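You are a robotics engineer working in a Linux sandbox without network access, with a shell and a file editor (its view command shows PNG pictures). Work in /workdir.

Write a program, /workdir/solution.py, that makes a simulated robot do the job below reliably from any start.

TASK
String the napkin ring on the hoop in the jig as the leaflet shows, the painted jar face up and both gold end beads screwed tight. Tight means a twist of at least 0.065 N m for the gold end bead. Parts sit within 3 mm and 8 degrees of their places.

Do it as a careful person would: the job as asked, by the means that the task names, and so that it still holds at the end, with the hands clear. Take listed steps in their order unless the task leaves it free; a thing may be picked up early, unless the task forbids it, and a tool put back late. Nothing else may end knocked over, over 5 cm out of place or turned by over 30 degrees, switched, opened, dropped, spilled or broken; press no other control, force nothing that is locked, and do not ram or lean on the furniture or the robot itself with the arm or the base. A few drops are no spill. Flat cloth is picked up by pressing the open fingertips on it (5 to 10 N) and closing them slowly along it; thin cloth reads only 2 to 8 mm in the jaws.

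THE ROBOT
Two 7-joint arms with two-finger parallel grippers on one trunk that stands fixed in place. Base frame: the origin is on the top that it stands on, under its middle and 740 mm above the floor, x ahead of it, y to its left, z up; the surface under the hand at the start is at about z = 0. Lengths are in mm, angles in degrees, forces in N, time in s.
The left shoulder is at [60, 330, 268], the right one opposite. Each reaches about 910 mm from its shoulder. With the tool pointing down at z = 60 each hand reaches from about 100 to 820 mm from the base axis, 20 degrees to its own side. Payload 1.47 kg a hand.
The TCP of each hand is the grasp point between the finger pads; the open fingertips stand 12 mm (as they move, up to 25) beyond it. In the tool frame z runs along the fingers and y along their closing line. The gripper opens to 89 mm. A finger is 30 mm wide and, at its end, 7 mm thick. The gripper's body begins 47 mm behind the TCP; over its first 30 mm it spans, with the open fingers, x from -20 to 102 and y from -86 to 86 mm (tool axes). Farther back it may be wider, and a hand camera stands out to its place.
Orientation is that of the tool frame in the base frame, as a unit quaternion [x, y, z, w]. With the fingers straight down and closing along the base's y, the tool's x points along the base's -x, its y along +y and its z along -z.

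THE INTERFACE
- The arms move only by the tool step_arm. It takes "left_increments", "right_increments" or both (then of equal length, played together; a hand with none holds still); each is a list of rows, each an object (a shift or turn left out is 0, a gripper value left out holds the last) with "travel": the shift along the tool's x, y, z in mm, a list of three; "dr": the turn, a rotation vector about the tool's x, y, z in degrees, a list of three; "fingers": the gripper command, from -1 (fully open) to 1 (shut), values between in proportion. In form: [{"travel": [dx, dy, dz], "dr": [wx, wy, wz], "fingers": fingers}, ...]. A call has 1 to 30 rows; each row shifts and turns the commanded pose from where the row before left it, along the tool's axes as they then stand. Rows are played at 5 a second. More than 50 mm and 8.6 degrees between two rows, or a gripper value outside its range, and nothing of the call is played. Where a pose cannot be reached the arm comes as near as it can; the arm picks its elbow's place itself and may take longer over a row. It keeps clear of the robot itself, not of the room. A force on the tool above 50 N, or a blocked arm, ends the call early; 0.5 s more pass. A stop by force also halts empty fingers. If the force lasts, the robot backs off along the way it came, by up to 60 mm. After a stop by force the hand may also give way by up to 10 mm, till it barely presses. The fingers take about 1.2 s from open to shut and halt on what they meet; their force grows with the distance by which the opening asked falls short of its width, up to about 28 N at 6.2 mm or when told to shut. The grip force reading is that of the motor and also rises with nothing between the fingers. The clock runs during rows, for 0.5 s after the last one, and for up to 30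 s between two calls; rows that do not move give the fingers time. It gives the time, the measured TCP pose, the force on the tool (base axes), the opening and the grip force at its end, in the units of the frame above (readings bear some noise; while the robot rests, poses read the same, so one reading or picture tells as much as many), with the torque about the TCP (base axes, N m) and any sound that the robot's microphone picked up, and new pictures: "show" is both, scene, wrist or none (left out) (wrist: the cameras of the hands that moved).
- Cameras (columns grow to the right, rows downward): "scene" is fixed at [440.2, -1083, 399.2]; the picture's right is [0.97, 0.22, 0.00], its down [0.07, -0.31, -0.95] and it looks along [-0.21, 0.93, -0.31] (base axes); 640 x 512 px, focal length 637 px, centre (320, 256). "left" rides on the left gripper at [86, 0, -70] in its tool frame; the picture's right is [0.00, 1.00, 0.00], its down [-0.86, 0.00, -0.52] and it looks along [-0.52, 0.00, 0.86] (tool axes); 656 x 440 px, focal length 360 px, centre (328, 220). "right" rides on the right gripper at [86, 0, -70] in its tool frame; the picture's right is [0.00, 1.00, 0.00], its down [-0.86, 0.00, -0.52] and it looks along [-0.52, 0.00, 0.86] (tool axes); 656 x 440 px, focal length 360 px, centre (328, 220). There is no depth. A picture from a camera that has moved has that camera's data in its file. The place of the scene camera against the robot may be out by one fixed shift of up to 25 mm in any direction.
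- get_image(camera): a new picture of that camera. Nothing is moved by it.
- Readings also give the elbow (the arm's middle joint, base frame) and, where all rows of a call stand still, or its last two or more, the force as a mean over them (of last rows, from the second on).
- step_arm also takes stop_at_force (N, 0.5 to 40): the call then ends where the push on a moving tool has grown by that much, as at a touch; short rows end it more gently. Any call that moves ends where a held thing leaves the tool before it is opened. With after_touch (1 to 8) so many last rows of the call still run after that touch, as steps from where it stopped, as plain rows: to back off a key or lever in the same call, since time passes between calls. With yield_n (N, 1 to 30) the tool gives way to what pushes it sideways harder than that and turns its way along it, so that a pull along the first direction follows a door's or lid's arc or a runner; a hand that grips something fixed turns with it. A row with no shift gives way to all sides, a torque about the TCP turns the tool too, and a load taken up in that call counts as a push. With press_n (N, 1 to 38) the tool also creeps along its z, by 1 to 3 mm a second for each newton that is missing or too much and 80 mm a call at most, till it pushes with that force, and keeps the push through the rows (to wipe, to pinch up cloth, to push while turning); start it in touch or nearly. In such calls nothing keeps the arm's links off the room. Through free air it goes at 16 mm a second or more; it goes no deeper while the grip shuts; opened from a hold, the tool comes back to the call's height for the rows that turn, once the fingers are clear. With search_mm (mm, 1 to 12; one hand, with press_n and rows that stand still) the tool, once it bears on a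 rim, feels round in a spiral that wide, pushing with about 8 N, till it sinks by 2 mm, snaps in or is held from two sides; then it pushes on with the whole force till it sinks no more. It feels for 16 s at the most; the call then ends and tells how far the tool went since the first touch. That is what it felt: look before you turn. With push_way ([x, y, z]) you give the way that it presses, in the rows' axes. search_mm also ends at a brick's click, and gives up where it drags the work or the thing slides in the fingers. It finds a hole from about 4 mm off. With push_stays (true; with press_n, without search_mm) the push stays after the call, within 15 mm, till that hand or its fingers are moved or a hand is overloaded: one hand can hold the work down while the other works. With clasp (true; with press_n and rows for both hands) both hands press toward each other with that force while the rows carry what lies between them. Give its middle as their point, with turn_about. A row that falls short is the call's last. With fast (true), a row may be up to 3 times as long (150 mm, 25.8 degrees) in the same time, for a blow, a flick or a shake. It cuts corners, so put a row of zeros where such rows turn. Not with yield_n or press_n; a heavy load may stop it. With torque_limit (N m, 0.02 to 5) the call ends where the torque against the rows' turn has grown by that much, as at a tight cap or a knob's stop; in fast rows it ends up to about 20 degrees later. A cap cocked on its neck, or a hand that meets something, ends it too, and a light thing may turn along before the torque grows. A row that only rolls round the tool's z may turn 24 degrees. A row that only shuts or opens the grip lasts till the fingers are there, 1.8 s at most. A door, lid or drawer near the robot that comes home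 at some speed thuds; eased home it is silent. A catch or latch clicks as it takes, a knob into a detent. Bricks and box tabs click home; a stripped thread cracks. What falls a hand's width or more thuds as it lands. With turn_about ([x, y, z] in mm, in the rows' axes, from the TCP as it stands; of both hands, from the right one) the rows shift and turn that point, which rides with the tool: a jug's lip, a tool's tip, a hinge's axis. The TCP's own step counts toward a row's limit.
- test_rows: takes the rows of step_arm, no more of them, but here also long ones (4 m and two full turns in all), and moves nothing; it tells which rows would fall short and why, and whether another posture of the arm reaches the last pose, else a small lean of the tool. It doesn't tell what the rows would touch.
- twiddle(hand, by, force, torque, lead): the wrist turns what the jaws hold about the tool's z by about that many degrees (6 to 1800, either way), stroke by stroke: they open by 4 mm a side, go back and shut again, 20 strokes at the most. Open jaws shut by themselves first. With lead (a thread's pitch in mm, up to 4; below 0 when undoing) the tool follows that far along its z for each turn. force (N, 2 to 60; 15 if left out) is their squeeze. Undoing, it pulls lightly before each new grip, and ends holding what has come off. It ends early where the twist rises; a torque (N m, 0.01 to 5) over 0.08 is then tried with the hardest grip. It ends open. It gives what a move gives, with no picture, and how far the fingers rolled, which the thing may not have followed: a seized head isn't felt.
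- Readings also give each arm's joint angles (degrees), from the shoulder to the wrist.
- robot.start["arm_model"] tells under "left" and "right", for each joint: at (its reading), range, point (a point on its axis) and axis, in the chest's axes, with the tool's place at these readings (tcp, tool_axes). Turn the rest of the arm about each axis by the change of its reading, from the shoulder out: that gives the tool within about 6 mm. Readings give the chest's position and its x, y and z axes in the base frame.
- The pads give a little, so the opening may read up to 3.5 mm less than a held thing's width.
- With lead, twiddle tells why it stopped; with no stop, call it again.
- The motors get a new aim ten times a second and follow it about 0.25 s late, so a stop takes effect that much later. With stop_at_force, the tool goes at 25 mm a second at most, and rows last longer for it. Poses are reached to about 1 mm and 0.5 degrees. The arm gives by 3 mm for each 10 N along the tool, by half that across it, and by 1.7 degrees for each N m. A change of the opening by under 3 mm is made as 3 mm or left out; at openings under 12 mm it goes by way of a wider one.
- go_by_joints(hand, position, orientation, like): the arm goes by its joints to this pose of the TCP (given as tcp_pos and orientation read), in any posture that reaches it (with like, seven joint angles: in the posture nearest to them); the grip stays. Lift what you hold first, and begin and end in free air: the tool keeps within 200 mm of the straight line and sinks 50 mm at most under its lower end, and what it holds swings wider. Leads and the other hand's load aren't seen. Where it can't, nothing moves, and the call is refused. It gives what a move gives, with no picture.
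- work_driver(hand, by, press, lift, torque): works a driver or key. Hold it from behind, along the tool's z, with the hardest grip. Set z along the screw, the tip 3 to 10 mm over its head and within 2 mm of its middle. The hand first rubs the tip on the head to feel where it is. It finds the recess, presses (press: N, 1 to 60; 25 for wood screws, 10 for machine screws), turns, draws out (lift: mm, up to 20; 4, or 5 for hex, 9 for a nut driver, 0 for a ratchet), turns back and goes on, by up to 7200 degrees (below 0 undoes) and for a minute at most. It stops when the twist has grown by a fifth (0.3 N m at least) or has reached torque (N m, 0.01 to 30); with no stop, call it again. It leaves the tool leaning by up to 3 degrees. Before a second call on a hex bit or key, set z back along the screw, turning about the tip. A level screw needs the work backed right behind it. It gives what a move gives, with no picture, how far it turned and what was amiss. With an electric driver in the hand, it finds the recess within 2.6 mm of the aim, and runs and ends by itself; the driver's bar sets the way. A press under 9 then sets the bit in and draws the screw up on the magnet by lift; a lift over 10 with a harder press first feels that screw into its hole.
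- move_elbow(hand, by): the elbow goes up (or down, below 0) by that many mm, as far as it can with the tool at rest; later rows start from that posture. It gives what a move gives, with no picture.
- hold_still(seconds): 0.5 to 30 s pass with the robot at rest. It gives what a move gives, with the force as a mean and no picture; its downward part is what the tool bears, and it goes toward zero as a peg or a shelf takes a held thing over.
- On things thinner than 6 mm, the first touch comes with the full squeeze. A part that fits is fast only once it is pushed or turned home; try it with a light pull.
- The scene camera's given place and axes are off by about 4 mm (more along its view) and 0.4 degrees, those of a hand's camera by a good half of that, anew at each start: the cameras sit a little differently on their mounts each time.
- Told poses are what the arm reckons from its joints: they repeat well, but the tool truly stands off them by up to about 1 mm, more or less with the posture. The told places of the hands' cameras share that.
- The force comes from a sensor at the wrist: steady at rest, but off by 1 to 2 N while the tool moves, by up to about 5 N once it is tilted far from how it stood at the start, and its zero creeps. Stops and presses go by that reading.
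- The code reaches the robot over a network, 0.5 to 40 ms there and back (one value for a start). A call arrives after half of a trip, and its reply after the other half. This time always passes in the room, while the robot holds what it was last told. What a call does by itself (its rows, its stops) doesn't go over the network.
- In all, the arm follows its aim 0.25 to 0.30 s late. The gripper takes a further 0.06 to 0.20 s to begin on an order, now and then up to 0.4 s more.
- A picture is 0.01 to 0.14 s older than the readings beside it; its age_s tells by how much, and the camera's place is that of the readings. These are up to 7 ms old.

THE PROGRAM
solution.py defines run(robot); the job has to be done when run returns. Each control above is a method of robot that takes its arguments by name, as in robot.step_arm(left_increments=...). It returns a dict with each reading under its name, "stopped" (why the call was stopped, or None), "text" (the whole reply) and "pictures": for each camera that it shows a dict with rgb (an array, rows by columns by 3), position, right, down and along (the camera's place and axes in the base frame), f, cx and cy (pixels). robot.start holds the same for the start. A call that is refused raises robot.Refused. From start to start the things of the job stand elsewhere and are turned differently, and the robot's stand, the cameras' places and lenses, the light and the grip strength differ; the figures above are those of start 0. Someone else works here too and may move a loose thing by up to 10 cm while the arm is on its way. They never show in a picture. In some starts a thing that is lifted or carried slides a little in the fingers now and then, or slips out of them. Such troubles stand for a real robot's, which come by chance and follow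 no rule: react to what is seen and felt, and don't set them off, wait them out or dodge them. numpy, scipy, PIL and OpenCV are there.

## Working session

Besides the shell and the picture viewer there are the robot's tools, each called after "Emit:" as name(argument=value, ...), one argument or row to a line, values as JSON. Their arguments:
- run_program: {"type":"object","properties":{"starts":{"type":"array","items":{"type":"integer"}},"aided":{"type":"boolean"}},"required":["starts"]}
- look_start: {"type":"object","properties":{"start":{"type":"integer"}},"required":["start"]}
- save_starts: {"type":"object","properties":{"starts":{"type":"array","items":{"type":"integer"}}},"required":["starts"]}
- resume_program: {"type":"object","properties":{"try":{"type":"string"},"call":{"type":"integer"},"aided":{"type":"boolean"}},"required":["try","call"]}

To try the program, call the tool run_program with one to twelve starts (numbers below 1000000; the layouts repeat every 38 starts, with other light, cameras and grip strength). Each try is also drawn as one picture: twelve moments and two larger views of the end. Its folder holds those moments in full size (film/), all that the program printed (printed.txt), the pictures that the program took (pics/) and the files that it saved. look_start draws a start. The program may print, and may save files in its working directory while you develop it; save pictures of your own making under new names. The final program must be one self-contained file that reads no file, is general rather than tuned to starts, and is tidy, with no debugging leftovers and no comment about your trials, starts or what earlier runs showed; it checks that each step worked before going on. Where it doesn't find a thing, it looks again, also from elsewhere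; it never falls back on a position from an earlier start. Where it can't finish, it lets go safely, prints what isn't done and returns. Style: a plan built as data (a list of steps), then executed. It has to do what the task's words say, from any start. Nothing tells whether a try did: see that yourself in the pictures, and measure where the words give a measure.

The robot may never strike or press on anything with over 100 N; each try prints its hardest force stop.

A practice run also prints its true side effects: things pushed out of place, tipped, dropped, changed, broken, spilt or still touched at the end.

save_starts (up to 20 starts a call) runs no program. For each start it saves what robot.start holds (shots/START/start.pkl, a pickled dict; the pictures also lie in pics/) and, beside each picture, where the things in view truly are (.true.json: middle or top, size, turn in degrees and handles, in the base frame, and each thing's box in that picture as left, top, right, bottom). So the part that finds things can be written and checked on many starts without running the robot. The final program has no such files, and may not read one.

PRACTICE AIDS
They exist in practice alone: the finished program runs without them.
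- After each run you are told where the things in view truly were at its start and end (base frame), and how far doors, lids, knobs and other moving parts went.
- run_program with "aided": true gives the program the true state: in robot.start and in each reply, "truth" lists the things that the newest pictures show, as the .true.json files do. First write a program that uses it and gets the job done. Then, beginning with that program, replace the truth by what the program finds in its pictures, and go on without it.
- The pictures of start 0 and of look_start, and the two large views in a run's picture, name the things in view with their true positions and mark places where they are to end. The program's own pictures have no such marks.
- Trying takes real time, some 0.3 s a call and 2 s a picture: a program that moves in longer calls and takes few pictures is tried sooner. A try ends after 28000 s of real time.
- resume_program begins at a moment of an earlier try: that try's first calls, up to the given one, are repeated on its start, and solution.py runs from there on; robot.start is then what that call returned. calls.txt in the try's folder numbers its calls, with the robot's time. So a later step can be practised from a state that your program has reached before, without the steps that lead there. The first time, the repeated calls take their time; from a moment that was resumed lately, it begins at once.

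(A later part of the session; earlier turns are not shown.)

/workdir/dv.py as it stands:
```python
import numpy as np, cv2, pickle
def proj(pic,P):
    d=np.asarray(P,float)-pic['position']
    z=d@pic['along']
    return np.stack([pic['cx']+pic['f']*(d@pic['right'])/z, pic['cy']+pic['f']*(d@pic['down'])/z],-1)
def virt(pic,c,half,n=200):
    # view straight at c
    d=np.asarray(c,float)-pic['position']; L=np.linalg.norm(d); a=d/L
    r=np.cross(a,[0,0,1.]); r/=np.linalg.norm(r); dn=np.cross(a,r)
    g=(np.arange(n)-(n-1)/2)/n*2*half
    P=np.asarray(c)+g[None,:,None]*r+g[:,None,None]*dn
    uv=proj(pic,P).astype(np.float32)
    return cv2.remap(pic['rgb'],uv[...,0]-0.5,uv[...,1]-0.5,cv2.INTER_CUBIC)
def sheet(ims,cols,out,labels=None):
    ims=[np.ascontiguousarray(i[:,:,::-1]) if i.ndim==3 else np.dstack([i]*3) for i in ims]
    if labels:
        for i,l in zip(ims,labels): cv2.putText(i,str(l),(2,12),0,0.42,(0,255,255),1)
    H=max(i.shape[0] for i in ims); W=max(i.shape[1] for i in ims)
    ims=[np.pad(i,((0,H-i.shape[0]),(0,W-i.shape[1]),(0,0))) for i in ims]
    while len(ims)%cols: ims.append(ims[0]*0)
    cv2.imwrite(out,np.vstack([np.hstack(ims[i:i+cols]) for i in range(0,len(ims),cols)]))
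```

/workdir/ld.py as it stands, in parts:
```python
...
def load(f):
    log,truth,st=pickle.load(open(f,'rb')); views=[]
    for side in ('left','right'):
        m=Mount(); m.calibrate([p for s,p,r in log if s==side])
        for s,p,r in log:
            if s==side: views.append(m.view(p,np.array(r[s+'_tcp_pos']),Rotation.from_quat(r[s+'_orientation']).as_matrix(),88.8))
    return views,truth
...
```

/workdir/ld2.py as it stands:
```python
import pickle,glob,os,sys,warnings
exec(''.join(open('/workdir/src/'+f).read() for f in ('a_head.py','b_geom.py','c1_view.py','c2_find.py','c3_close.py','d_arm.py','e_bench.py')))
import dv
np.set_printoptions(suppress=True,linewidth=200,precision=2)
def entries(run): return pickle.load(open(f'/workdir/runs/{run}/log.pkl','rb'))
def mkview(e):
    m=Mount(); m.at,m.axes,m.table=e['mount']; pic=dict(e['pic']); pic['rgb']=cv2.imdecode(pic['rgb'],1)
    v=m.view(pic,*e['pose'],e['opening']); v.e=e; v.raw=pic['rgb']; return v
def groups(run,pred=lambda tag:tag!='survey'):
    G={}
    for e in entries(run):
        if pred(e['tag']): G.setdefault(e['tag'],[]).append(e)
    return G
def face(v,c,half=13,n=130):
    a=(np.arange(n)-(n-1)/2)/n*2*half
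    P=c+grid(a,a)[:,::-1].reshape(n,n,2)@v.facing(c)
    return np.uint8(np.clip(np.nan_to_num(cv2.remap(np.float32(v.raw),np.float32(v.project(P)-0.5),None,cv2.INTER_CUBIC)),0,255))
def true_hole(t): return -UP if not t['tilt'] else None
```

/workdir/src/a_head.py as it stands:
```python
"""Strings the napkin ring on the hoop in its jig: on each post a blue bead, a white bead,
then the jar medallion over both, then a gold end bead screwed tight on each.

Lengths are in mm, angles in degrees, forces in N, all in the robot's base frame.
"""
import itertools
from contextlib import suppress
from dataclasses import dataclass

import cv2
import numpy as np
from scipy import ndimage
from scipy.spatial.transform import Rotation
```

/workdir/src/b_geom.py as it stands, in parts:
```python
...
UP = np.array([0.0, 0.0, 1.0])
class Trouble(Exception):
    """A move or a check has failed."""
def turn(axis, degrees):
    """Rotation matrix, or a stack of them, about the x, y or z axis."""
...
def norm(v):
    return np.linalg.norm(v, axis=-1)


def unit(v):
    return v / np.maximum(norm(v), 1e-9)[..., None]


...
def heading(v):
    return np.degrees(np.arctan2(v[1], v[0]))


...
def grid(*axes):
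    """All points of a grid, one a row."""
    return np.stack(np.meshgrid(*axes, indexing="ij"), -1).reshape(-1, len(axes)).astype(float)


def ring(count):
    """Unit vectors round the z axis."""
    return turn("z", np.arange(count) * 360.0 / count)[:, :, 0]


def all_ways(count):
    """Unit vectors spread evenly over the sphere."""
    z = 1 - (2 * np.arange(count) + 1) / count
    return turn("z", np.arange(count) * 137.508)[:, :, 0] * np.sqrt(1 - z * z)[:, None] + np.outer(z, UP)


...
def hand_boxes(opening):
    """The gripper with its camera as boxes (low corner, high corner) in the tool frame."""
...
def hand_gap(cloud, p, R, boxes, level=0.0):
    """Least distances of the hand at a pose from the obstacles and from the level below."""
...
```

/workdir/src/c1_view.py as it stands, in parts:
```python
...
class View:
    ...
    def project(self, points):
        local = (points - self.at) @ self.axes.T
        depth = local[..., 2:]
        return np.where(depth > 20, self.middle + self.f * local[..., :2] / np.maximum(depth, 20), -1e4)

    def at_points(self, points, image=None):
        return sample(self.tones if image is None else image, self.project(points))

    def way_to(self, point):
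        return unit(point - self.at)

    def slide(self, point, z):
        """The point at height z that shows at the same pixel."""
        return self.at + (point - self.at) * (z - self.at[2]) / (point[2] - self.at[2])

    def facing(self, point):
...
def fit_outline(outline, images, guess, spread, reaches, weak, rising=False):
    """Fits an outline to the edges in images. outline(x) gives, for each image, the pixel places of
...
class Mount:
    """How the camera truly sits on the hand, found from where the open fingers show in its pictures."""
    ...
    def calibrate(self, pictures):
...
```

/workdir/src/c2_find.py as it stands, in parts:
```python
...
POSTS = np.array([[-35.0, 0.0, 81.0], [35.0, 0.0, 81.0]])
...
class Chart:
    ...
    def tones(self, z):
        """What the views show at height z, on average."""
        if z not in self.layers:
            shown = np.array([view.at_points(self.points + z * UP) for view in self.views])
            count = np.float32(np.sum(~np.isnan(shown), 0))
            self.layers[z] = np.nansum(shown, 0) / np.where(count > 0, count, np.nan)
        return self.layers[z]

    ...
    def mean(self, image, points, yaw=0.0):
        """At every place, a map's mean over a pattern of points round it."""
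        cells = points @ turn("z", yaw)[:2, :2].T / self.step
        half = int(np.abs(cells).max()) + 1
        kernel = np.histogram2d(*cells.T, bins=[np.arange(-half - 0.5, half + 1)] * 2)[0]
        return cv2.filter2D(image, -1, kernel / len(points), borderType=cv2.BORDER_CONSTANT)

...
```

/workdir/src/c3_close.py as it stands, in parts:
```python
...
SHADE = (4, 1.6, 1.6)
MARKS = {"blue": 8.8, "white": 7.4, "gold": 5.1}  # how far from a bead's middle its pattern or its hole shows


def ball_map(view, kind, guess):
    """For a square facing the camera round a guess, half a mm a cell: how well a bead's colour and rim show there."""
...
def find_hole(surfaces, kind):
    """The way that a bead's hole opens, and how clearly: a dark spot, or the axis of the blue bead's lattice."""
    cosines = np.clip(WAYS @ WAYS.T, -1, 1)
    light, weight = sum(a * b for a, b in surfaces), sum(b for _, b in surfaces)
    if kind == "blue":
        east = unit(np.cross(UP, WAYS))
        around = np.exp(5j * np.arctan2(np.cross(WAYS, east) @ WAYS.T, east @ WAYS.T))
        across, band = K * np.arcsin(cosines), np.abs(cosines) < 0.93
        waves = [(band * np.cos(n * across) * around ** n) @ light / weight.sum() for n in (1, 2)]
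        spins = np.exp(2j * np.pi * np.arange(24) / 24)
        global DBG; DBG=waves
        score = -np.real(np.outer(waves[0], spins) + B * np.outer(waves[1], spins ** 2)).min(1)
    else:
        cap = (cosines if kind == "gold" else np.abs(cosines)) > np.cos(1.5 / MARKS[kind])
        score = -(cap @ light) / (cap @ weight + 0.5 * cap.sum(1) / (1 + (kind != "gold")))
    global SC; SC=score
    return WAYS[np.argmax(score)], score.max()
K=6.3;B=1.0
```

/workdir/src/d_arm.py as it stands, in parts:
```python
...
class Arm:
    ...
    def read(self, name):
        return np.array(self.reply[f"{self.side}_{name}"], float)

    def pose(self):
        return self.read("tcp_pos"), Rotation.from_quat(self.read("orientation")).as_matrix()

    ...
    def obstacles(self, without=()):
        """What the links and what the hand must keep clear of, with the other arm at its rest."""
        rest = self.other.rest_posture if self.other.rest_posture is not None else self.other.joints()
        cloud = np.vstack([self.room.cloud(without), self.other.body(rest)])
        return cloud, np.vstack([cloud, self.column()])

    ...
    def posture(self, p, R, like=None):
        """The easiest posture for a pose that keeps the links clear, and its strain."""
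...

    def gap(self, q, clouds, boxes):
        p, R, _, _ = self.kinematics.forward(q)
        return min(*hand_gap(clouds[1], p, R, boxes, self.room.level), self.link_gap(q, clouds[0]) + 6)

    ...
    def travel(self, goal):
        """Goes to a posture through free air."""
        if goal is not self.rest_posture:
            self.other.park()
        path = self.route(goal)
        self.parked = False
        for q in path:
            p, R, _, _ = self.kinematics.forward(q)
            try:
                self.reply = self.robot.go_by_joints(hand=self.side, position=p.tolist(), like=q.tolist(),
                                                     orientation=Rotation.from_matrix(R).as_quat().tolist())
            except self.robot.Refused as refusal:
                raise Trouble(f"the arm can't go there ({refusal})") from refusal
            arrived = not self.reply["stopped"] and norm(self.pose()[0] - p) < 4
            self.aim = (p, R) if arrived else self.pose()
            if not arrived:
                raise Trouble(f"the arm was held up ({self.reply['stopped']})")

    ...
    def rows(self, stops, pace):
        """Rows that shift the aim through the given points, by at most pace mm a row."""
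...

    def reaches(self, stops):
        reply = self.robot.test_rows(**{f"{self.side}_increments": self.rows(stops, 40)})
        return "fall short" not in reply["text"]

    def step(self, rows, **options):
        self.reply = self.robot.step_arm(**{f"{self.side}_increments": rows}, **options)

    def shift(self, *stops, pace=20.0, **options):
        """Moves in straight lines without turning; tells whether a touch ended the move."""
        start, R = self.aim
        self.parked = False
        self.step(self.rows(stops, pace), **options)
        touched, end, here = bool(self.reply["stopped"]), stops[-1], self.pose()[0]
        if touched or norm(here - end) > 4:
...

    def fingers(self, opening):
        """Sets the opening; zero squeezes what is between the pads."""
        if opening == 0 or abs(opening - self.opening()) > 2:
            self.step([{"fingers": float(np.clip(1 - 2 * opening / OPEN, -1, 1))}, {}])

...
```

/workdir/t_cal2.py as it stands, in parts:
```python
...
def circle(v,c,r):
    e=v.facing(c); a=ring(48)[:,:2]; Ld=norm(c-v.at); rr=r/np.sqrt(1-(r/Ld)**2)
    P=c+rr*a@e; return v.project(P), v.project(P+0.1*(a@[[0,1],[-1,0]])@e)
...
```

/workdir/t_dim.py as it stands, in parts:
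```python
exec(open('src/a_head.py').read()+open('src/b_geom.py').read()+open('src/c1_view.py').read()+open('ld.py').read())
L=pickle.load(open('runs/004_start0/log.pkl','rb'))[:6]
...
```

View /workdir/v/a.png

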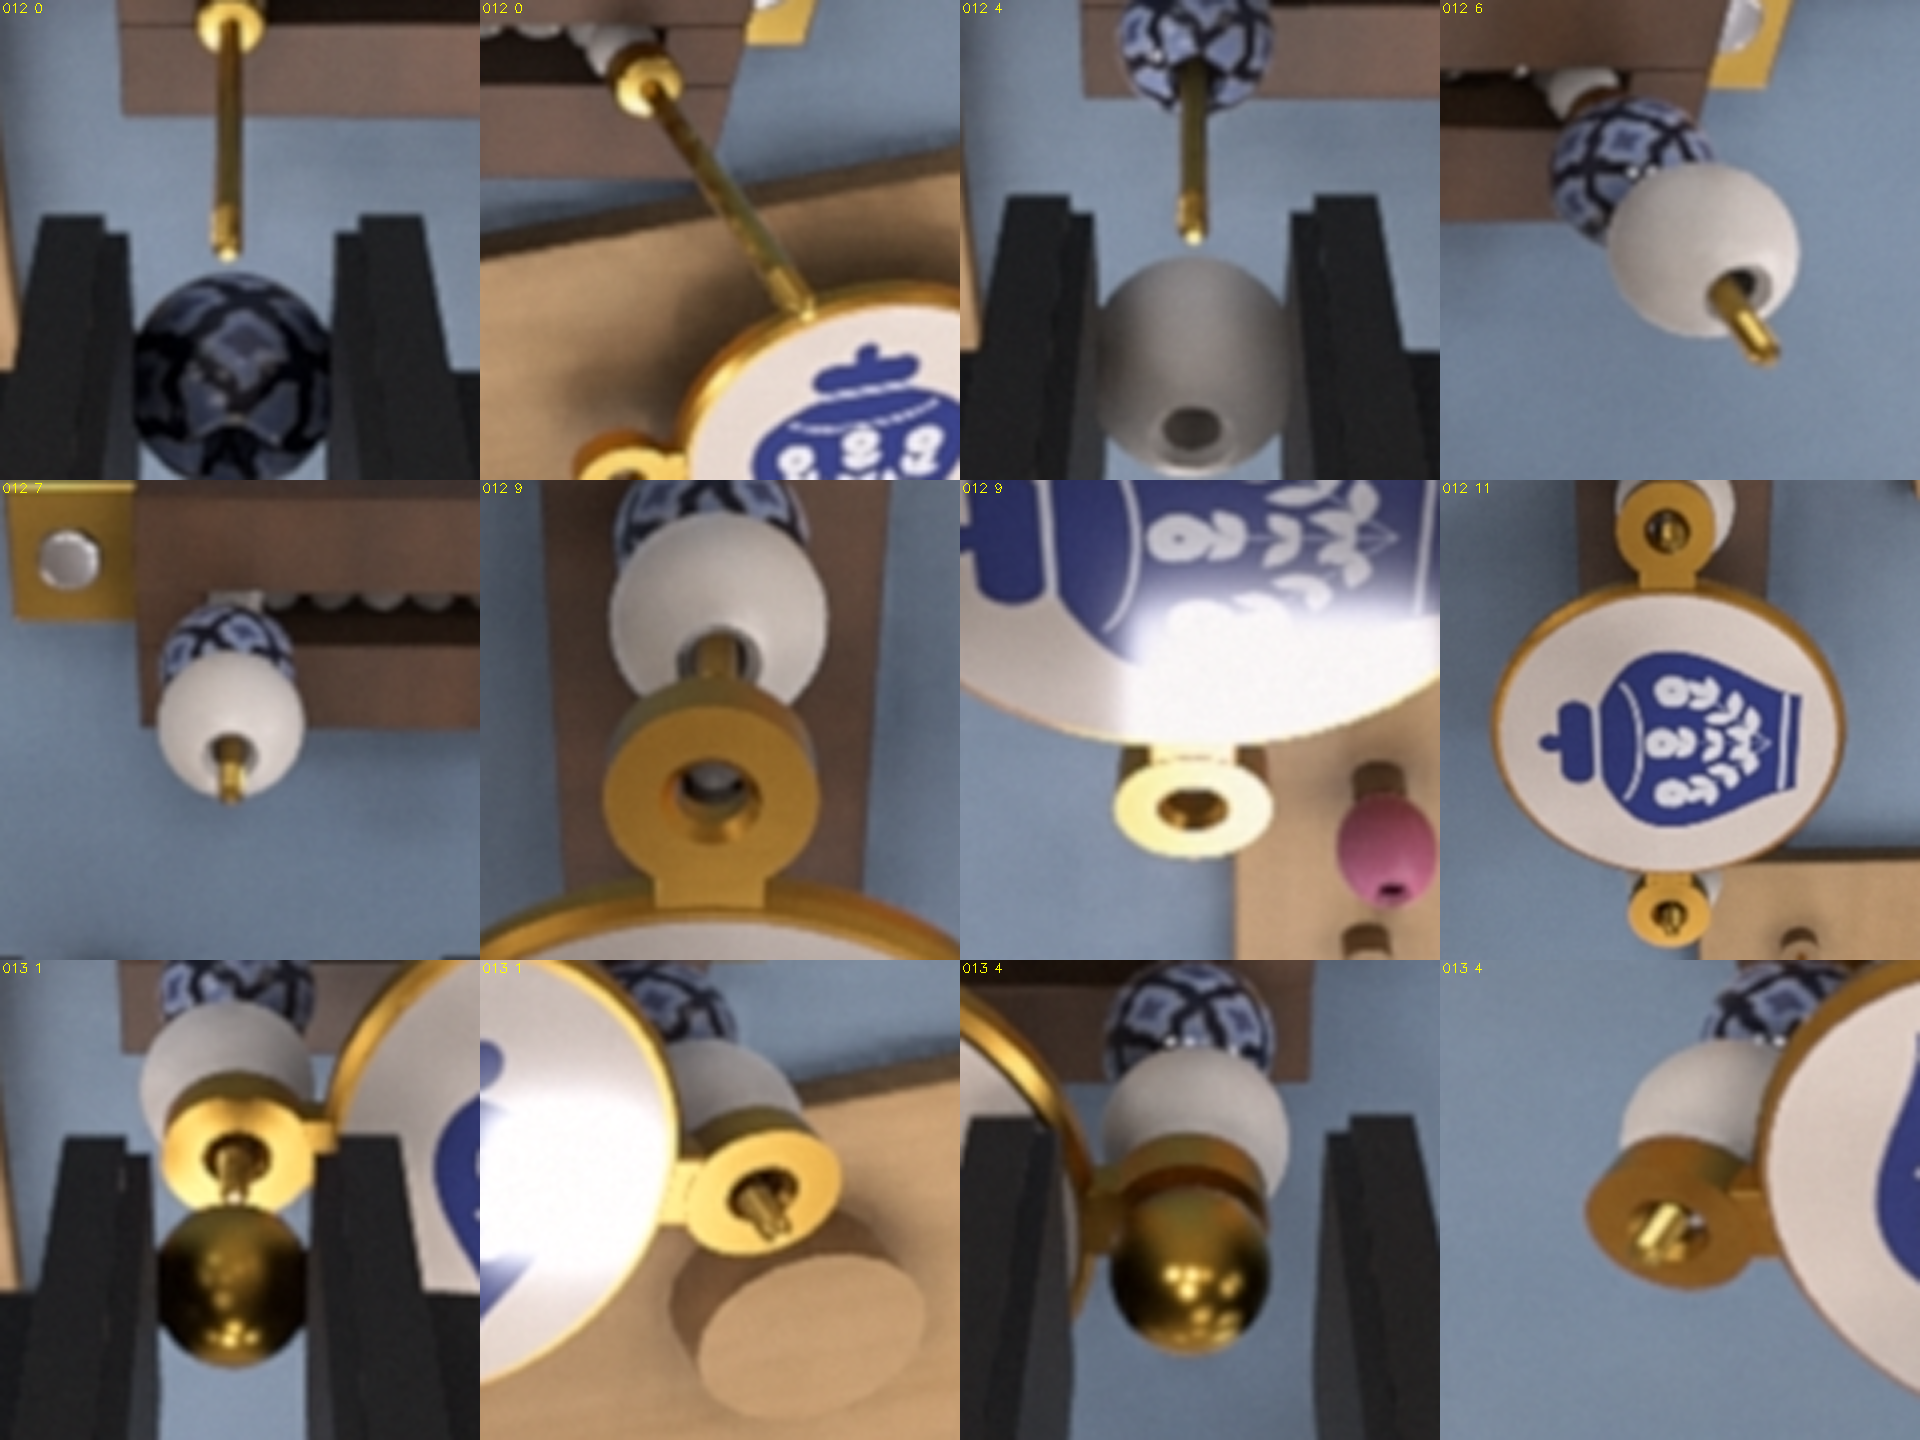

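```bash
cd /workdir; python3 - <<'E'
s=open('src/c3_close.py').read()
s=s.replace("K * np.arcsin","6.3 * np.arcsin").replace("        global DBG; DBG=waves\n","").replace("+ B * np.outer","+ np.outer").replace("    global SC; SC=score\n","").replace("K=6.3;B=1.0\n","")
s+='''

def spot_post(views, guess, low):
    """Where the views best show a post's tip, judged by its stretch above the height low, and how clearly."""
    stretch = np.outer(np.linspace(low, 79, 10) - guess[2], UP)
    images = [np.dstack([cv2.GaussianBlur(view.rgb, (3, 3), 0.6), view.tones[..., 2]]) for view in views]
    best = guess
    for steps in (np.arange(-6, 6.1, 0.3), np.arange(-0.5, 0.51, 0.05)):
        places, score = best + grid(steps, steps, [0]), 0
        for view, image in zip(views, images):
            side = unit(np.cross(UP, view.way_to(guess)))
            shown = {s: view.at_points(places[:, None] + stretch + s * side, image)
                     for s in (-2.7, -1.9, -1.1, 1.1, 1.9, 2.7)}
            for way in (-1, 1):
                inner, outer, beyond = (shown[way * s] for s in (1.1, 1.9, 2.7))
                edge = np.tanh(norm((outer - inner)[..., :3]) / 40) - 0.7 * np.tanh(norm((beyond - outer)[..., :3]) / 40)
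                brass = np.tanh(3 * (outer - inner)[..., 3])
                score += np.nan_to_num(edge + brass).mean(1) / (4 * len(views))
        index = np.argmax(score - 0.004 * norm(places - guess) ** 2)
        best = places[index]
    return best, score[index]


def placed(x):
    """The point and the axes that six numbers stand for: x, y, z, roll, pitch, yaw."""
    return x[:3], turn("z", x[5]) @ turn("y", x[4]) @ turn("x", x[3])


def medallion_outline(views, x):
    """Where the painted face and the eyelets show when the middle of the medallion's top is placed at x."""
    at, axes = placed(x)
    arc = ring(24)[ring(24)[:, 0] > -0.6]
    out = np.vstack([ring(48), arc, -arc])
    points = np.vstack([ring(48) * FACE + FZ * UP, arc * EYE + [35, 0, 0], -arc * EYE - [35, 0, 0]])
    along, outlines = np.cross(UP, out), []
    for view in views:
        wall = (np.sum(out * ((view.at - at) @ axes - points), 1) > 0) & (np.arange(len(out)) >= 48)
        edge = points - np.outer(wall, THICK * UP)
        outlines.append((view.project(at + edge @ axes.T), view.project(at + (edge + 0.3 * along) @ axes.T)))
    return outlines
'''
open('src/c3_close.py','w').write(s)
E
cat > t_med.py <<'E'
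from ld2 import *
L=pickle.load(open('runs/012_start2/log.pkl','rb'))+pickle.load(open('runs/013_start2/log.pkl','rb'))
import json
st=pickle.load(open('shots/2/start.pkl','rb'))
m=Mount(); print(m.calibrate([st['pictures']['right']]),m.at)
def mk(i):
    tag,side,pic,r,truth=L[i]
    v=m.view(pic,np.array(r[side+'_tcp_pos']),Rotation.from_quat(r[side+'_orientation']).as_matrix(),r[side+'_gripper_width']); v.raw=pic['rgb']; return v
FACE=np.array([25.5,27.5,0]);FZ=0;EYE=7;THICK=4.5
views=[mk(i) for i in (11,13,14,24,26)]
def outline(x):
    global FACE,FZ,EYE,THICK
    FACE=np.array([x[6],x[7],0]);FZ=x[8];EYE=x[9];THICK=x[10]
    return medallion_outline(views,x)
x,sh=fit_outline(outline,[v.rgb for v in views],[465,-80,75.4,0,0,0,25.5,27.5,0,7,4.5],[2,2,2,2,2,2,1,1,1,1,1],(4,3,2,1.5,1.5),2.5); print(x,sh)
def draw(v,uv,c,h=120,s=3):
    c=v.project(c).astype(int); im=np.pad(v.raw,((200,200),(200,200),(0,0)))[c[1]-h+200:c[1]+h+200,c[0]-h+200:c[0]+h+200]
    im=cv2.resize(im,None,fx=s,fy=s,interpolation=cv2.INTER_CUBIC)
    for p in (uv-c+h)*s: cv2.circle(im,(int(p[0]),int(p[1])),1,(255,0,0),-1)
    return im
ims=[draw(v,o[0],x[:3]) for v,o in zip(views,outline(x))]
for i in (8,9,10):
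    v=mk(i); r=L[i][3]; p=np.array(r['right_tcp_pos']); R=Rotation.from_quat(r['right_orientation']).as_matrix()
    g=np.r_[p+13.8*R[:,2],0,0,heading(R[:,0])]
    y,sh=fit_outline(lambda y:medallion_outline([v],y),[v.rgb],g,[2,1,2,3,3,3],(6,4,2,1.5),2.5); print(y-g,sh)
    if i==9: ims.append(draw(v,medallion_outline([v],y)[0][0],y[:3]))
dv.sheet(ims,3,'v/a.png')
for idx,low in (((0,2),66),((3,4,6),66),((7,9),72),((11,13,24),76.5)):
    for t in ([430,-80,81.],[500,-80,81.]): print(idx,spot_post([mk(i) for i in idx],np.array(t),low))
E
python3 t_med.py
```

```text
True [ 85.57   0.78 -68.25]Traceback (most recent call last):
  File "/workdir/t_med.py", line 15, in <module>
    x,sh=fit_outline(outline,[v.rgb for v in views],[465,-80,75.4,0,0,0,25.5,27.5,0,7,4.5],[2,2,2,2,2,2,1,1,1,1,1],(4,3,2,1.5,1.5),2.5); print(x,sh)
         ~~~~~~~~~~~^^^^^^^^^^^^^^^^^^^^^^^^^^^^^^^^^^^^^^^^^^^^^^^^^^^^^^^^^^^^^^^^^^^^^^^^^^^^^^^^^^^^^^^^^^^^^^^^^^^^^^^^^^^^^^^^^^^
  File "<string>", line 334, in fit_outline
  File "/workdir/t_med.py", line 14, in outline
    return medallion_outline(views,x)
  File "<string>", line 659, in medallion_outline
NameError: name 'FACE' is not defined
```

View /workdir/v/a.png

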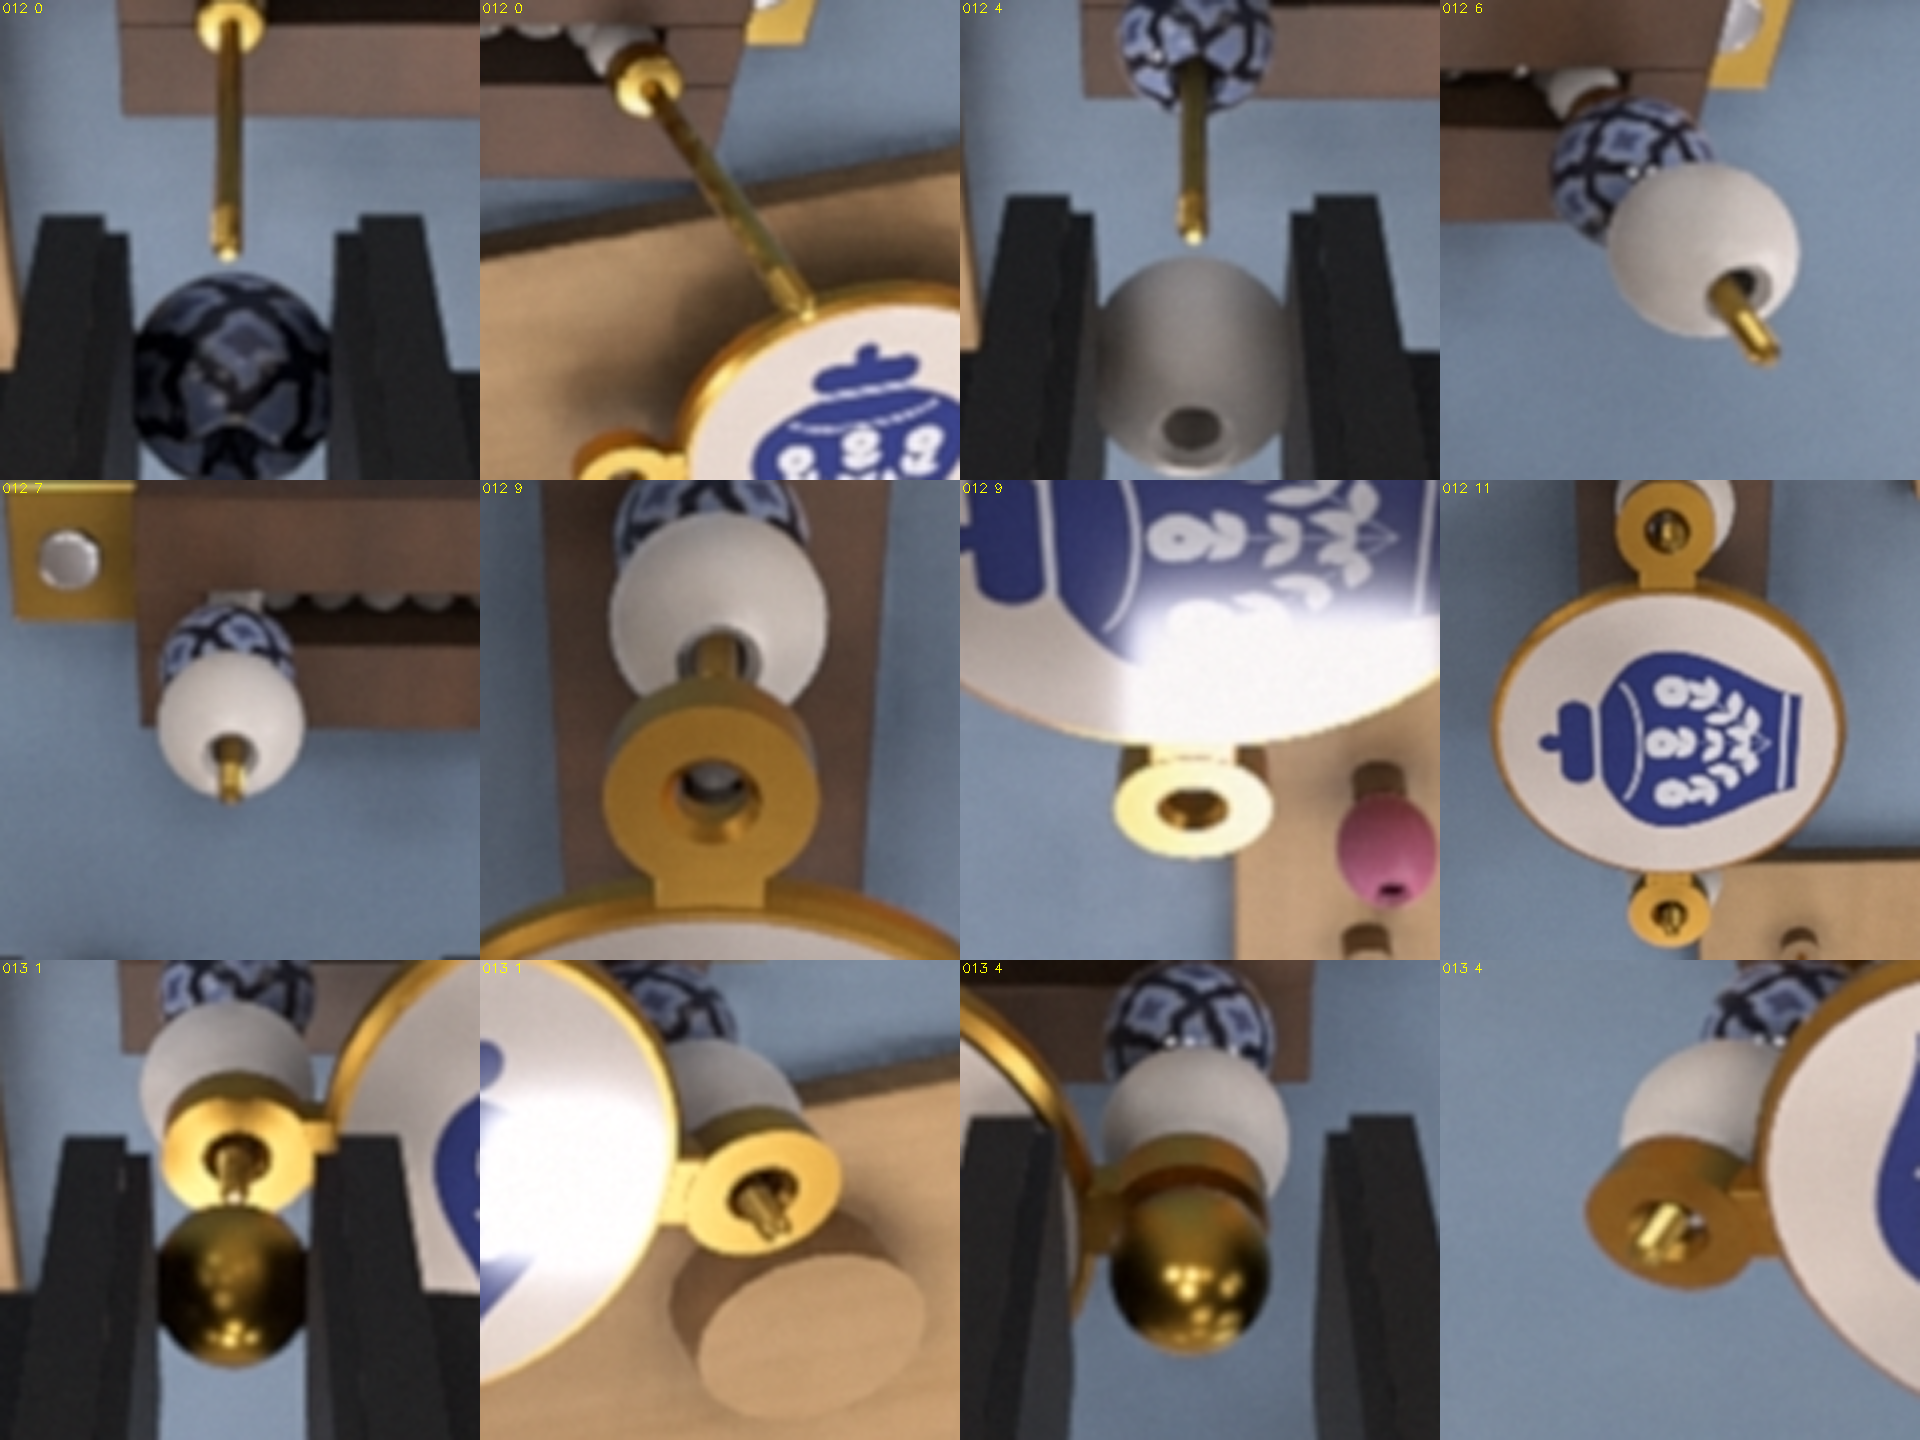

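```bash
cd /workdir; sed -i 's/^from ld2 import \*/exec(open("ld2.py").read())/' t_med.py; python3 t_med.py
```

```text
True [ 85.57   0.78 -68.25]
[465.02 -79.61  74.42  -0.92   0.05  -0.33  25.43  27.45   0.15   7.32   4.21] 0.6146341463414634
[-0.16 -0.01 -0.87  1.34  0.45 -0.16] 0.7560975609756098
[-0.19 -0.02 -0.89 -0.87  0.34 -0.13] 0.7560975609756098
[-0.11  0.   -0.8  -0.94  0.38 -0.07] 0.7682926829268293
(0, 2) (array([429.65, -79.25,  81.  ]), np.float32(0.71500915))
(0, 2) (array([499.9 , -81.15,  81.  ]), np.float32(0.5552654))
(3, 4, 6) (array([430.  , -79.65,  81.  ]), np.float32(0.6357887))
(3, 4, 6) (array([500.05, -80.45,  81.  ]), np.float32(0.59327984))
(7, 9) (array([429.65, -79.3 ,  81.  ]), np.float32(0.3119451))
(7, 9) (array([500.05, -80.25,  81.  ]), np.float32(0.34222975))
(11, 13, 24) (array([432.65, -78.15,  81.  ]), np.float32(0.3033518))
(11, 13, 24) (array([500.4 , -81.15,  81.  ]), np.float32(0.45353106))
```

View /workdir/v/a.png

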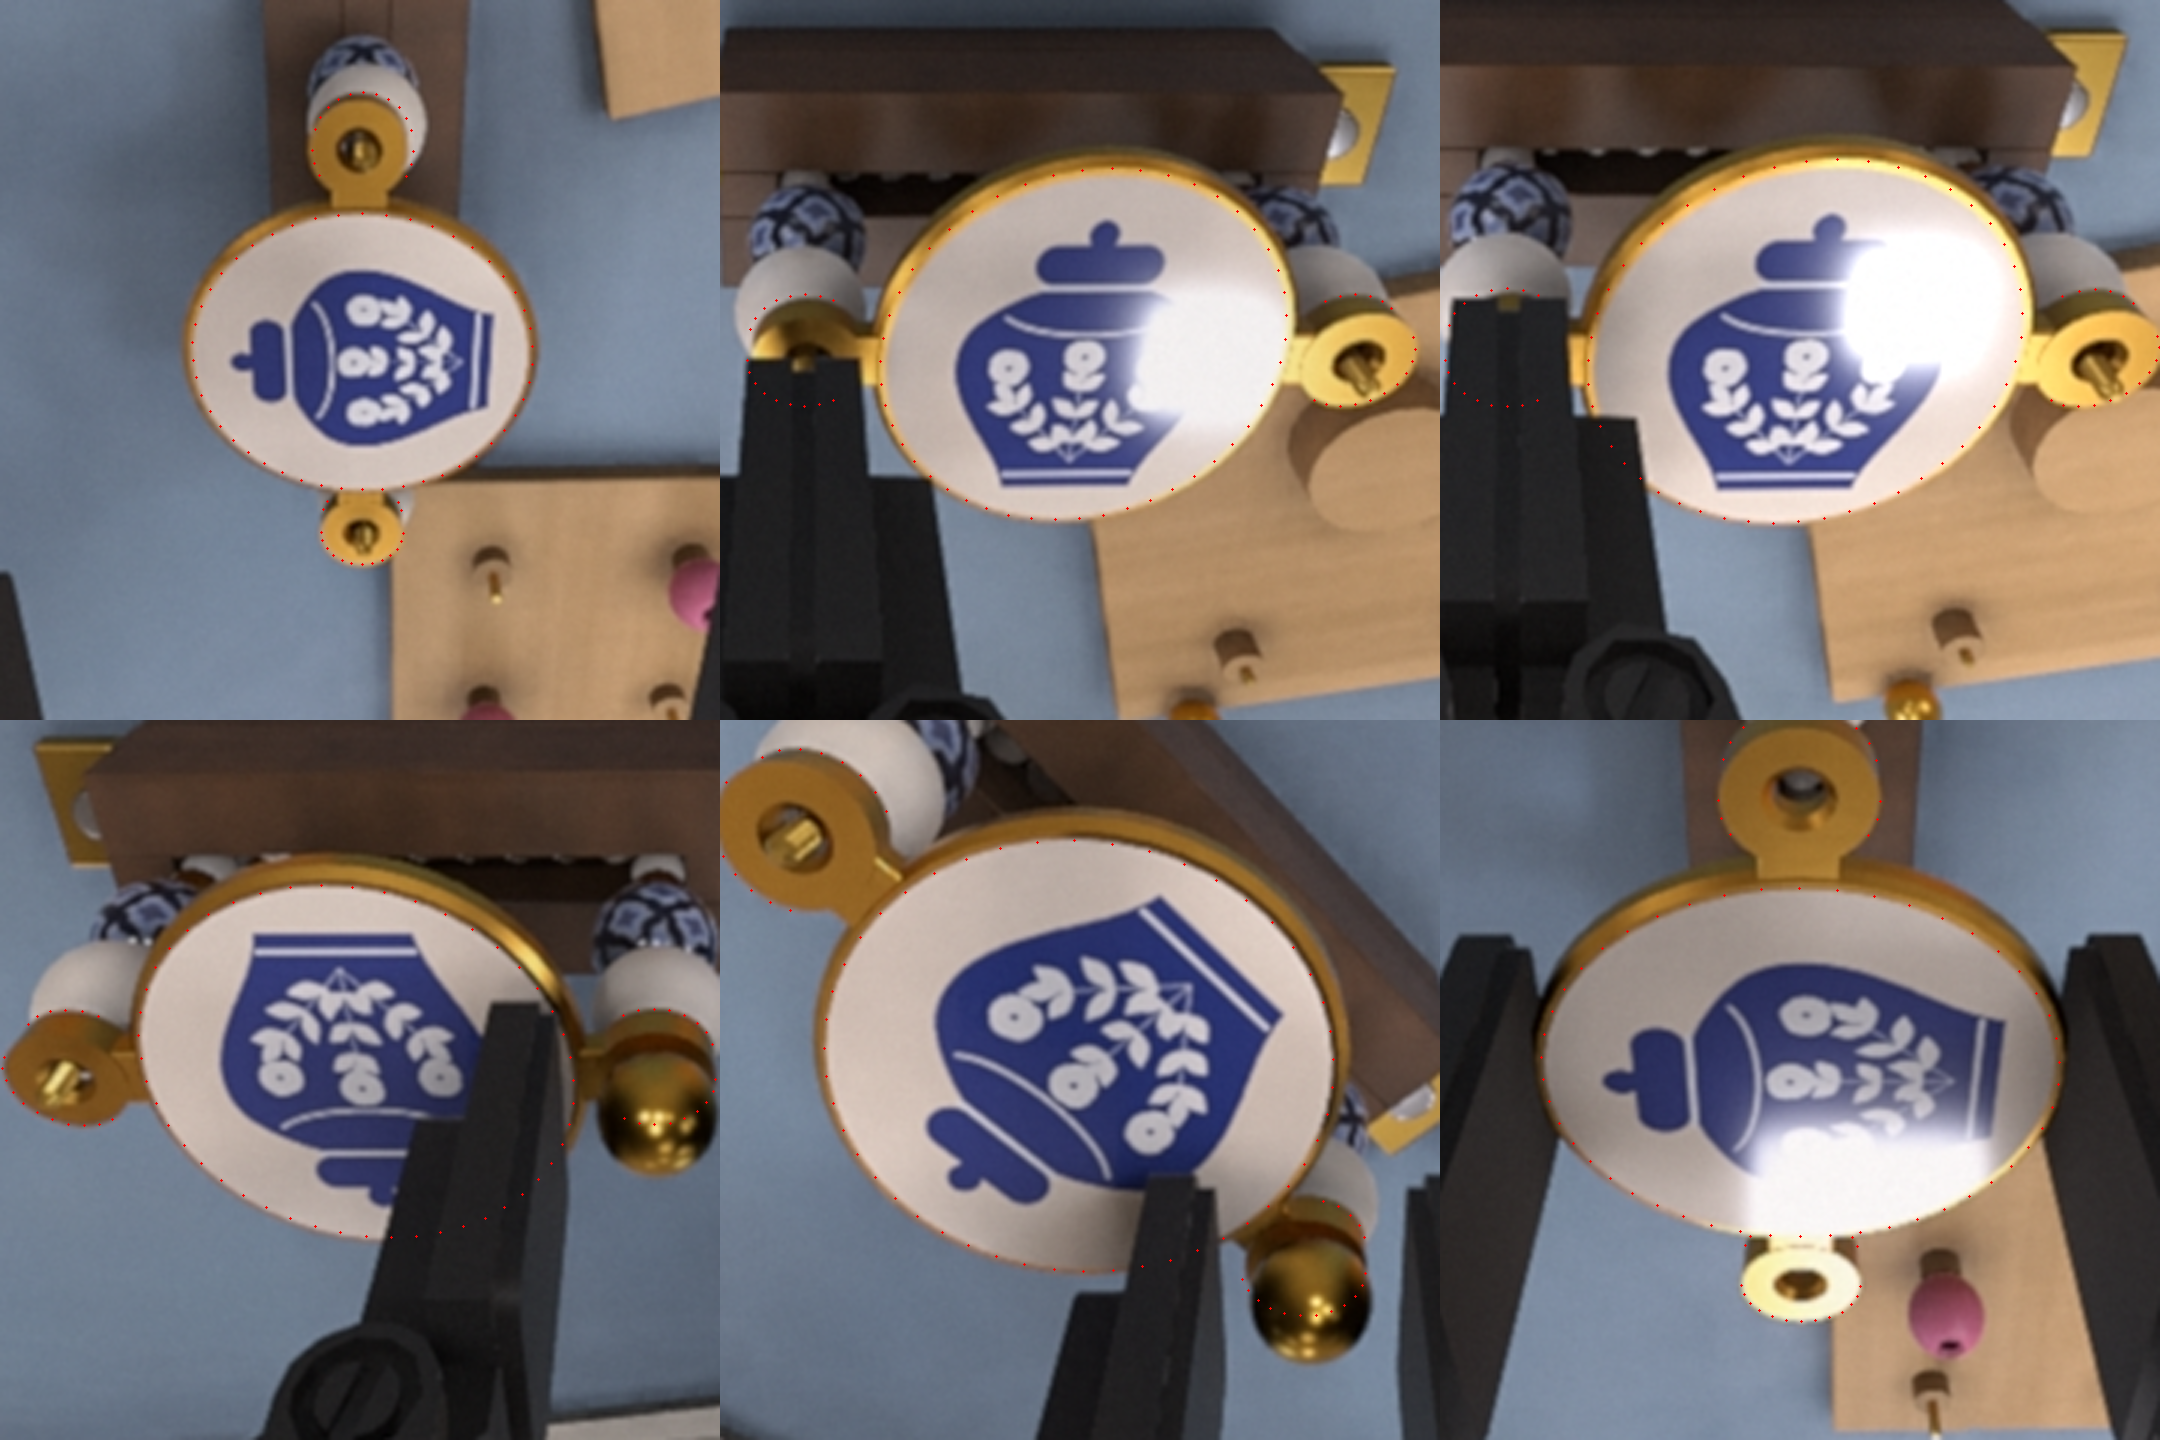

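```bash
cd /workdir; python3 - <<'E'
s=open('src/c3_close.py').read()
s=s[:s.index('def medallion_outline')]+'''def medallion_outline(views, x):
    """Where the painted face and the eyelets show when the middle of the medallion's top is placed at x."""
    at, axes = placed(x)
    face, arc = ring(48), ring(24)[ring(24)[:, 0] > -0.6]
    points = np.vstack([face * [25.45, 27.45, 0], EYELETS[0] - 7.25 * arc, EYELETS[1] + 7.25 * arc])
    out = np.vstack([face, -arc, arc])
    along, outlines = 0.3 * np.cross(UP, out), []
    for view in views:
        wall = (np.sum(out * ((view.at - at) @ axes - points), 1) > 0) & (np.arange(len(out)) >= len(face))
        edge = points - np.outer(wall, THICKNESS * UP)
        outlines.append((view.project(at + edge @ axes.T), view.project(at + (edge + along) @ axes.T)))
    return outlines


def fit_medallion(views, guess, spread, changes):
    """The medallion's place as six numbers, tried from a guess with each change, and the share of its outline."""
    def fit(start, reaches):
        return fit_outline(lambda x: medallion_outline(views, x), [view.rgb for view in views],
                           start, spread, reaches, 2.5)

    best, _ = max((fit(guess + change, (7, 4, 2)) for change in changes), key=lambda found: found[1])
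    return fit(best, (2, 1.5))
'''
s=s.replace('''hole shows
''','''hole shows
EYELETS = POSTS * [1, 1, 0]
THICKNESS = 4.2
''',1)
open('src/c3_close.py','w').write(s)

s=open('src/c1_view.py').read()
s=s.replace('''    def slide(self, point, z):
        """The point at height z that shows at the same pixel."""
        return self.at + (point - self.at) * (z - self.at[2]) / (point[2] - self.at[2])
''','''    def within(self, p, R):
        """The same view, with its camera given in another frame."""
        view = copy.copy(self)
        view.at, view.axes = (self.at - p) @ R, self.axes @ R
        return view
''')
open('src/c1_view.py','w').write(s)
s=open('src/a_head.py').read()
s=s.replace("import itertools","import copy\nimport itertools")
open('src/a_head.py','w').write(s)

s=open('src/d_arm.py').read()
s=s.replace('''    def gap(self, q, clouds, boxes):''','''    def effort(self, poses, opening, without=()):
        """How awkward and how tight it is to take the hand through these poses; infinite where it can't be done."""
        cloud, boxes = self.obstacles(without)[1], hand_boxes(opening)
        gaps, heights = np.array([hand_gap(cloud, p, R, boxes) for p, R in poses]).T
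        if gaps.min() < 1.5 or heights.min() < 0:
            return np.inf
        last, worst = None, 0
        for p, R in poses:
            q, strain = self.posture(p, R, like=last)
            if q is None or last is not None and np.abs(q - last).max() > 50:
                return np.inf
            last, worst = q, max(worst, strain)
        return worst + 12 / gaps.min()

    def gap(self, q, clouds, boxes):''')
s=s.replace('''    def reaches(self, stops):
        reply = self.robot.test_rows(**{f"{self.side}_increments": self.rows(stops, 40)})
        return "fall short" not in reply["text"]

''','')
s=s.replace('''    def step(self, rows, **options):
        self.reply = self.robot.step_arm(**{f"{self.side}_increments": rows}, **options)
''','''    def step(self, rows, **options):
        """Plays rows; tells whether they were stopped."""
        self.parked = False
        for first in range(0, len(rows), 30):
            self.reply = self.robot.step_arm(**{f"{self.side}_increments": rows[first:first + 30]}, **options)
            if self.reply["stopped"]:
                return True
        return False
''')
s=s.replace('''        self.parked = False
        self.step(self.rows(stops, pace), **options)
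        touched, end, here = bool(self.reply["stopped"]), stops[-1], self.pose()[0]
''','''        touched = self.step(self.rows(stops, pace), **options)
        end, here = stops[-1], self.pose()[0]
''')
s=s.replace('''    def fingers(self, opening):''','''    def glide(self, *stops, **options):
        """Moves in straight lines that have to be free."""
        if self.shift(*stops, **options) or norm(self.aim[0] - stops[-1]) > 4:
            raise Trouble(f"the hand was held up ({self.reply['stopped']})")

    def feel(self, stop, pace=1.0):
        """Creeps toward a point; tells whether it touched something on the way."""
        return self.shift(stop, pace=pace, stop_at_force=3)

    def roll(self, degrees, pace, about=(0, 0, 0), **options):
        """Turns the hand about its fingers' axis; tells how far it went and whether it was stopped."""
        p, R = self.aim
        count = int(np.ceil(abs(degrees) / pace)) or 1
        stopped = self.step([{"dr": [0, 0, degrees / count]}] * count, turn_about=list(about), **options)
        if stopped:
            degrees = heading(self.pose()[1][:, 0] @ R)
        turned = R @ turn("z", degrees)
        self.aim = (p + (R - turned) @ about, turned)
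        return degrees, stopped

    def fingers(self, opening):''')
open('src/d_arm.py','w').write(s)
E
python3 - <<'E'
import re
t=open('/workdir/runs/015_start2/printed.txt').read(); print(t[-2500:])
E
tail -5 /workdir/runs/016_start2/calls.txt | cut -c1-300; tail -c 1500 /workdir/runs/016_start2/printed.txt
```

```text
 t214.1 p [430.4 -80.7 101.4] F [ 0.  -0.5  0.5] M [ 0.06  0.02 -0.01] w 12.7 g 27.8 None
0 -42.8 0.03 [-0.1 -0.2  0.4]  None
1 -43.8 0.04 [-0.3 -0.5  0.7] [([430.0, -80.0, 81.0], 69.0), ([465.0, -80.0, 46.0], 0.0)] None
2 -44.7 0.04 [-0.2 -0.5  0.6]  None
3 -45.6 0.04 [-0.1 -0.4  0.7] [([430.0, -80.0, 81.0], 67.0), ([465.0, -80.0, 46.0], 0.0)] None
4 -46.7 0.05 [-0.2 -0.5  0.4]  None
5 -47.6 0.04 [-0.2 -0.6  0.4] [([430.0, -80.0, 81.0], 65.0), ([465.0, -80.0, 46.0], 0.0)] None
6 -48.7 0.05 [-0.3 -0.3  0.6]  None
7 -49.9 0.06 [-0.1 -0.5  0.6] [([430.0, -80.0, 81.0], 63.0), ([465.0, -80.0, 46.0], 0.0)] None
8 -50.8 0.04 [ 0.  -0.3  0.6]  None
9 -51.8 0.04 [-0.2 -0.5  0.5] [([430.0, -80.0, 81.0], 62.0), ([465.0, -80.0, 46.0], 0.0)] None
10 -52.7 0.06 [-0.1 -0.5  0.5]  None
11 -53.6 0.04 [-0.2 -0.4  0.6] [([430.0, -80.0, 81.0], 60.0), ([465.0, -80.0, 46.0], 0.0)] None
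12 -54.8 0.06 [-0.1 -0.4  0.6]  None
13 -55.7 0.04 [-0.1 -0.4  0.6] [([430.0, -80.0, 81.0], 58.0), ([465.0, -80.0, 46.0], 0.0)] None
14 -56.6 0.04 [ 0.  -0.5  0.4]  None
15 -57.6 0.05 [-0.1 -0.4  0.6] [([430.0, -80.0, 81.0], 56.0), ([465.0, -80.0, 46.0], 0.0)] None
16 -60.7 0.03 [-0.3 -0.9  0.6]  None
17 -63.8 0.06 [ 0.  -0.7  0.5] [([430.0, -80.0, 81.0], 50.0), ([465.0, -80.0, 46.0], 0.0)] None
18 -66.6 0.05 [ 0.1 -0.5  0.6]  None
19 -69.9 0.06 [-0.1 -0.6  0.6] [([430.0, -80.0, 81.0], 44.0), ([465.0, -80.0, 46.0], 0.0)] None
20 -72.9 0.07 [-0.2 -0.6  0.7]  None
21 -75.8 0.09 [-0.1 -0.6  0.6] [([430.0, -80.0, 81.0], 39.0), ([465.0, -80.0, 46.0], 0.0)] None
22 -78.8 0.05 [-0.1 -0.5  0.6]  None
23 -81.9 0.09 [-0.1 -0.6  0.5] [([430.0, -80.0, 81.0], 33.0), ([465.0, -80.0, 46.0], 0.0)] None
24 -84.7 0.09 [ 0.1 -0.5  0.5]  None
25 -87.7 0.06 [ 0.1 -0.5  0.4] [([430.0, -80.0, 81.0], 28.0), ([465.0, -80.0, 46.0], 0.0)] None
26 -90.5 0.08 [ 0.  -0.5  0.4]  None
27 -93.5 0.06 [ 0.2 -0.5  0.6] [([430.0, -80.0, 81.0], 22.0), ([465.0, -80.0, 46.0], 0.0)] None

271 345.5 s step_arm
272 346.3 s step_arm
273 347.0 s step_arm
274 347.7 s step_arm
275 347.7 s get_image
131.9, -1.8, 41.7, 77.4]
right_elbow: [132.9, -285.0, 553.3]
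chest position: [0.0, -0.0, 268.0]
chest axes: [[1.0, 0.0, 0.0], [0.0, 1.0, 0.0], [0.0, 0.0, 1.0]]
[ 22.    6.5  12.2 132.1  -2.9  41.3  -9.9]
 t229.7 p [430.3 -80.6 101.2] F [ 0.  -0.1  0.5] M [0.07 0.   0.03] w 13.3 g 27.8 None
shut (np.float64(0.02), np.float64(0.0))
0 34.2 0.021 0.003 [ 0.1 -0.5  0.5] 13.3 
1 22.3 0.026 0.011 [ 0.1 -0.5  0.4] 13.3 [([430.0, -80.0, 81.0], 47.0), ([465.0, -80.0, 46.0], 0.0)]
2 10.2 0.033 0.007 [ 0.3 -0.5  0.5] 13.3 
3 -1.9 0.040 0.009 [ 0.3 -0.3  0.4] 13.3 [([430.0, -80.0, 81.0], 24.0), ([465.0, -80.0, 46.0], 0.0)]
4 -13.6 0.048 0.010 [ 0.2 -0.7  0.5] 13.3 
5 -25.5 0.050 0.010 [ 0.2 -0.6  0.2] 13.3 [([430.0, -80.0, 81.0], 2.0), ([465.0, -80.0, 46.0], 0.0)]
6 -37.6 0.036 0.007 [ 0.2 -0.6  0.3] 14.0 
7 -50.1 -0.006 0.005 [ 0.1 -1.1  0.2] 14.0 [([430.0, -80.0, 81.0], 0.0), ([465.0, -80.0, 46.0], 0.0)]
8 -62.0 -0.030 0.000 [ 0.2 -0.8  0.2] 13.3 
9 -73.4 0.049 0.013 [-0.5 -0.2  0.2] 13.3 [([430.0, -80.0, 82.0], -2.0), ([465.0, -80.0, 47.0], 0.0)]
10 -85.9 0.033 0.004 [-0.3 -0.7  0.2] 14.0 
11 -97.7 0.008 0.007 [ 0.  -0.5  0.3] 14.0 [([430.0, -80.0, 82.0], -2.0), ([465.0, -80.0, 46.0], 0.0)]
12 -110.0 -0.042 0.004 [ 0.3 -0.5  0.2] 13.3 
13 -121.7 0.046 0.007 [ 0.2 -0.7  0.1] 13.3 [([431.0, -80.0, 82.0], -3.0), ([465.0, -80.0, 47.0], 0.0)]
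14 -133.8 0.043 0.012 [-0.2 -0.5  0.4] 14.0 
15 -146.0 -0.005 0.009 [-0.4  0.   0.3] 14.0 [([430.0, -80.0, 82.0], -3.0), ([465.0, -80.0, 47.0], 0.0)]
```

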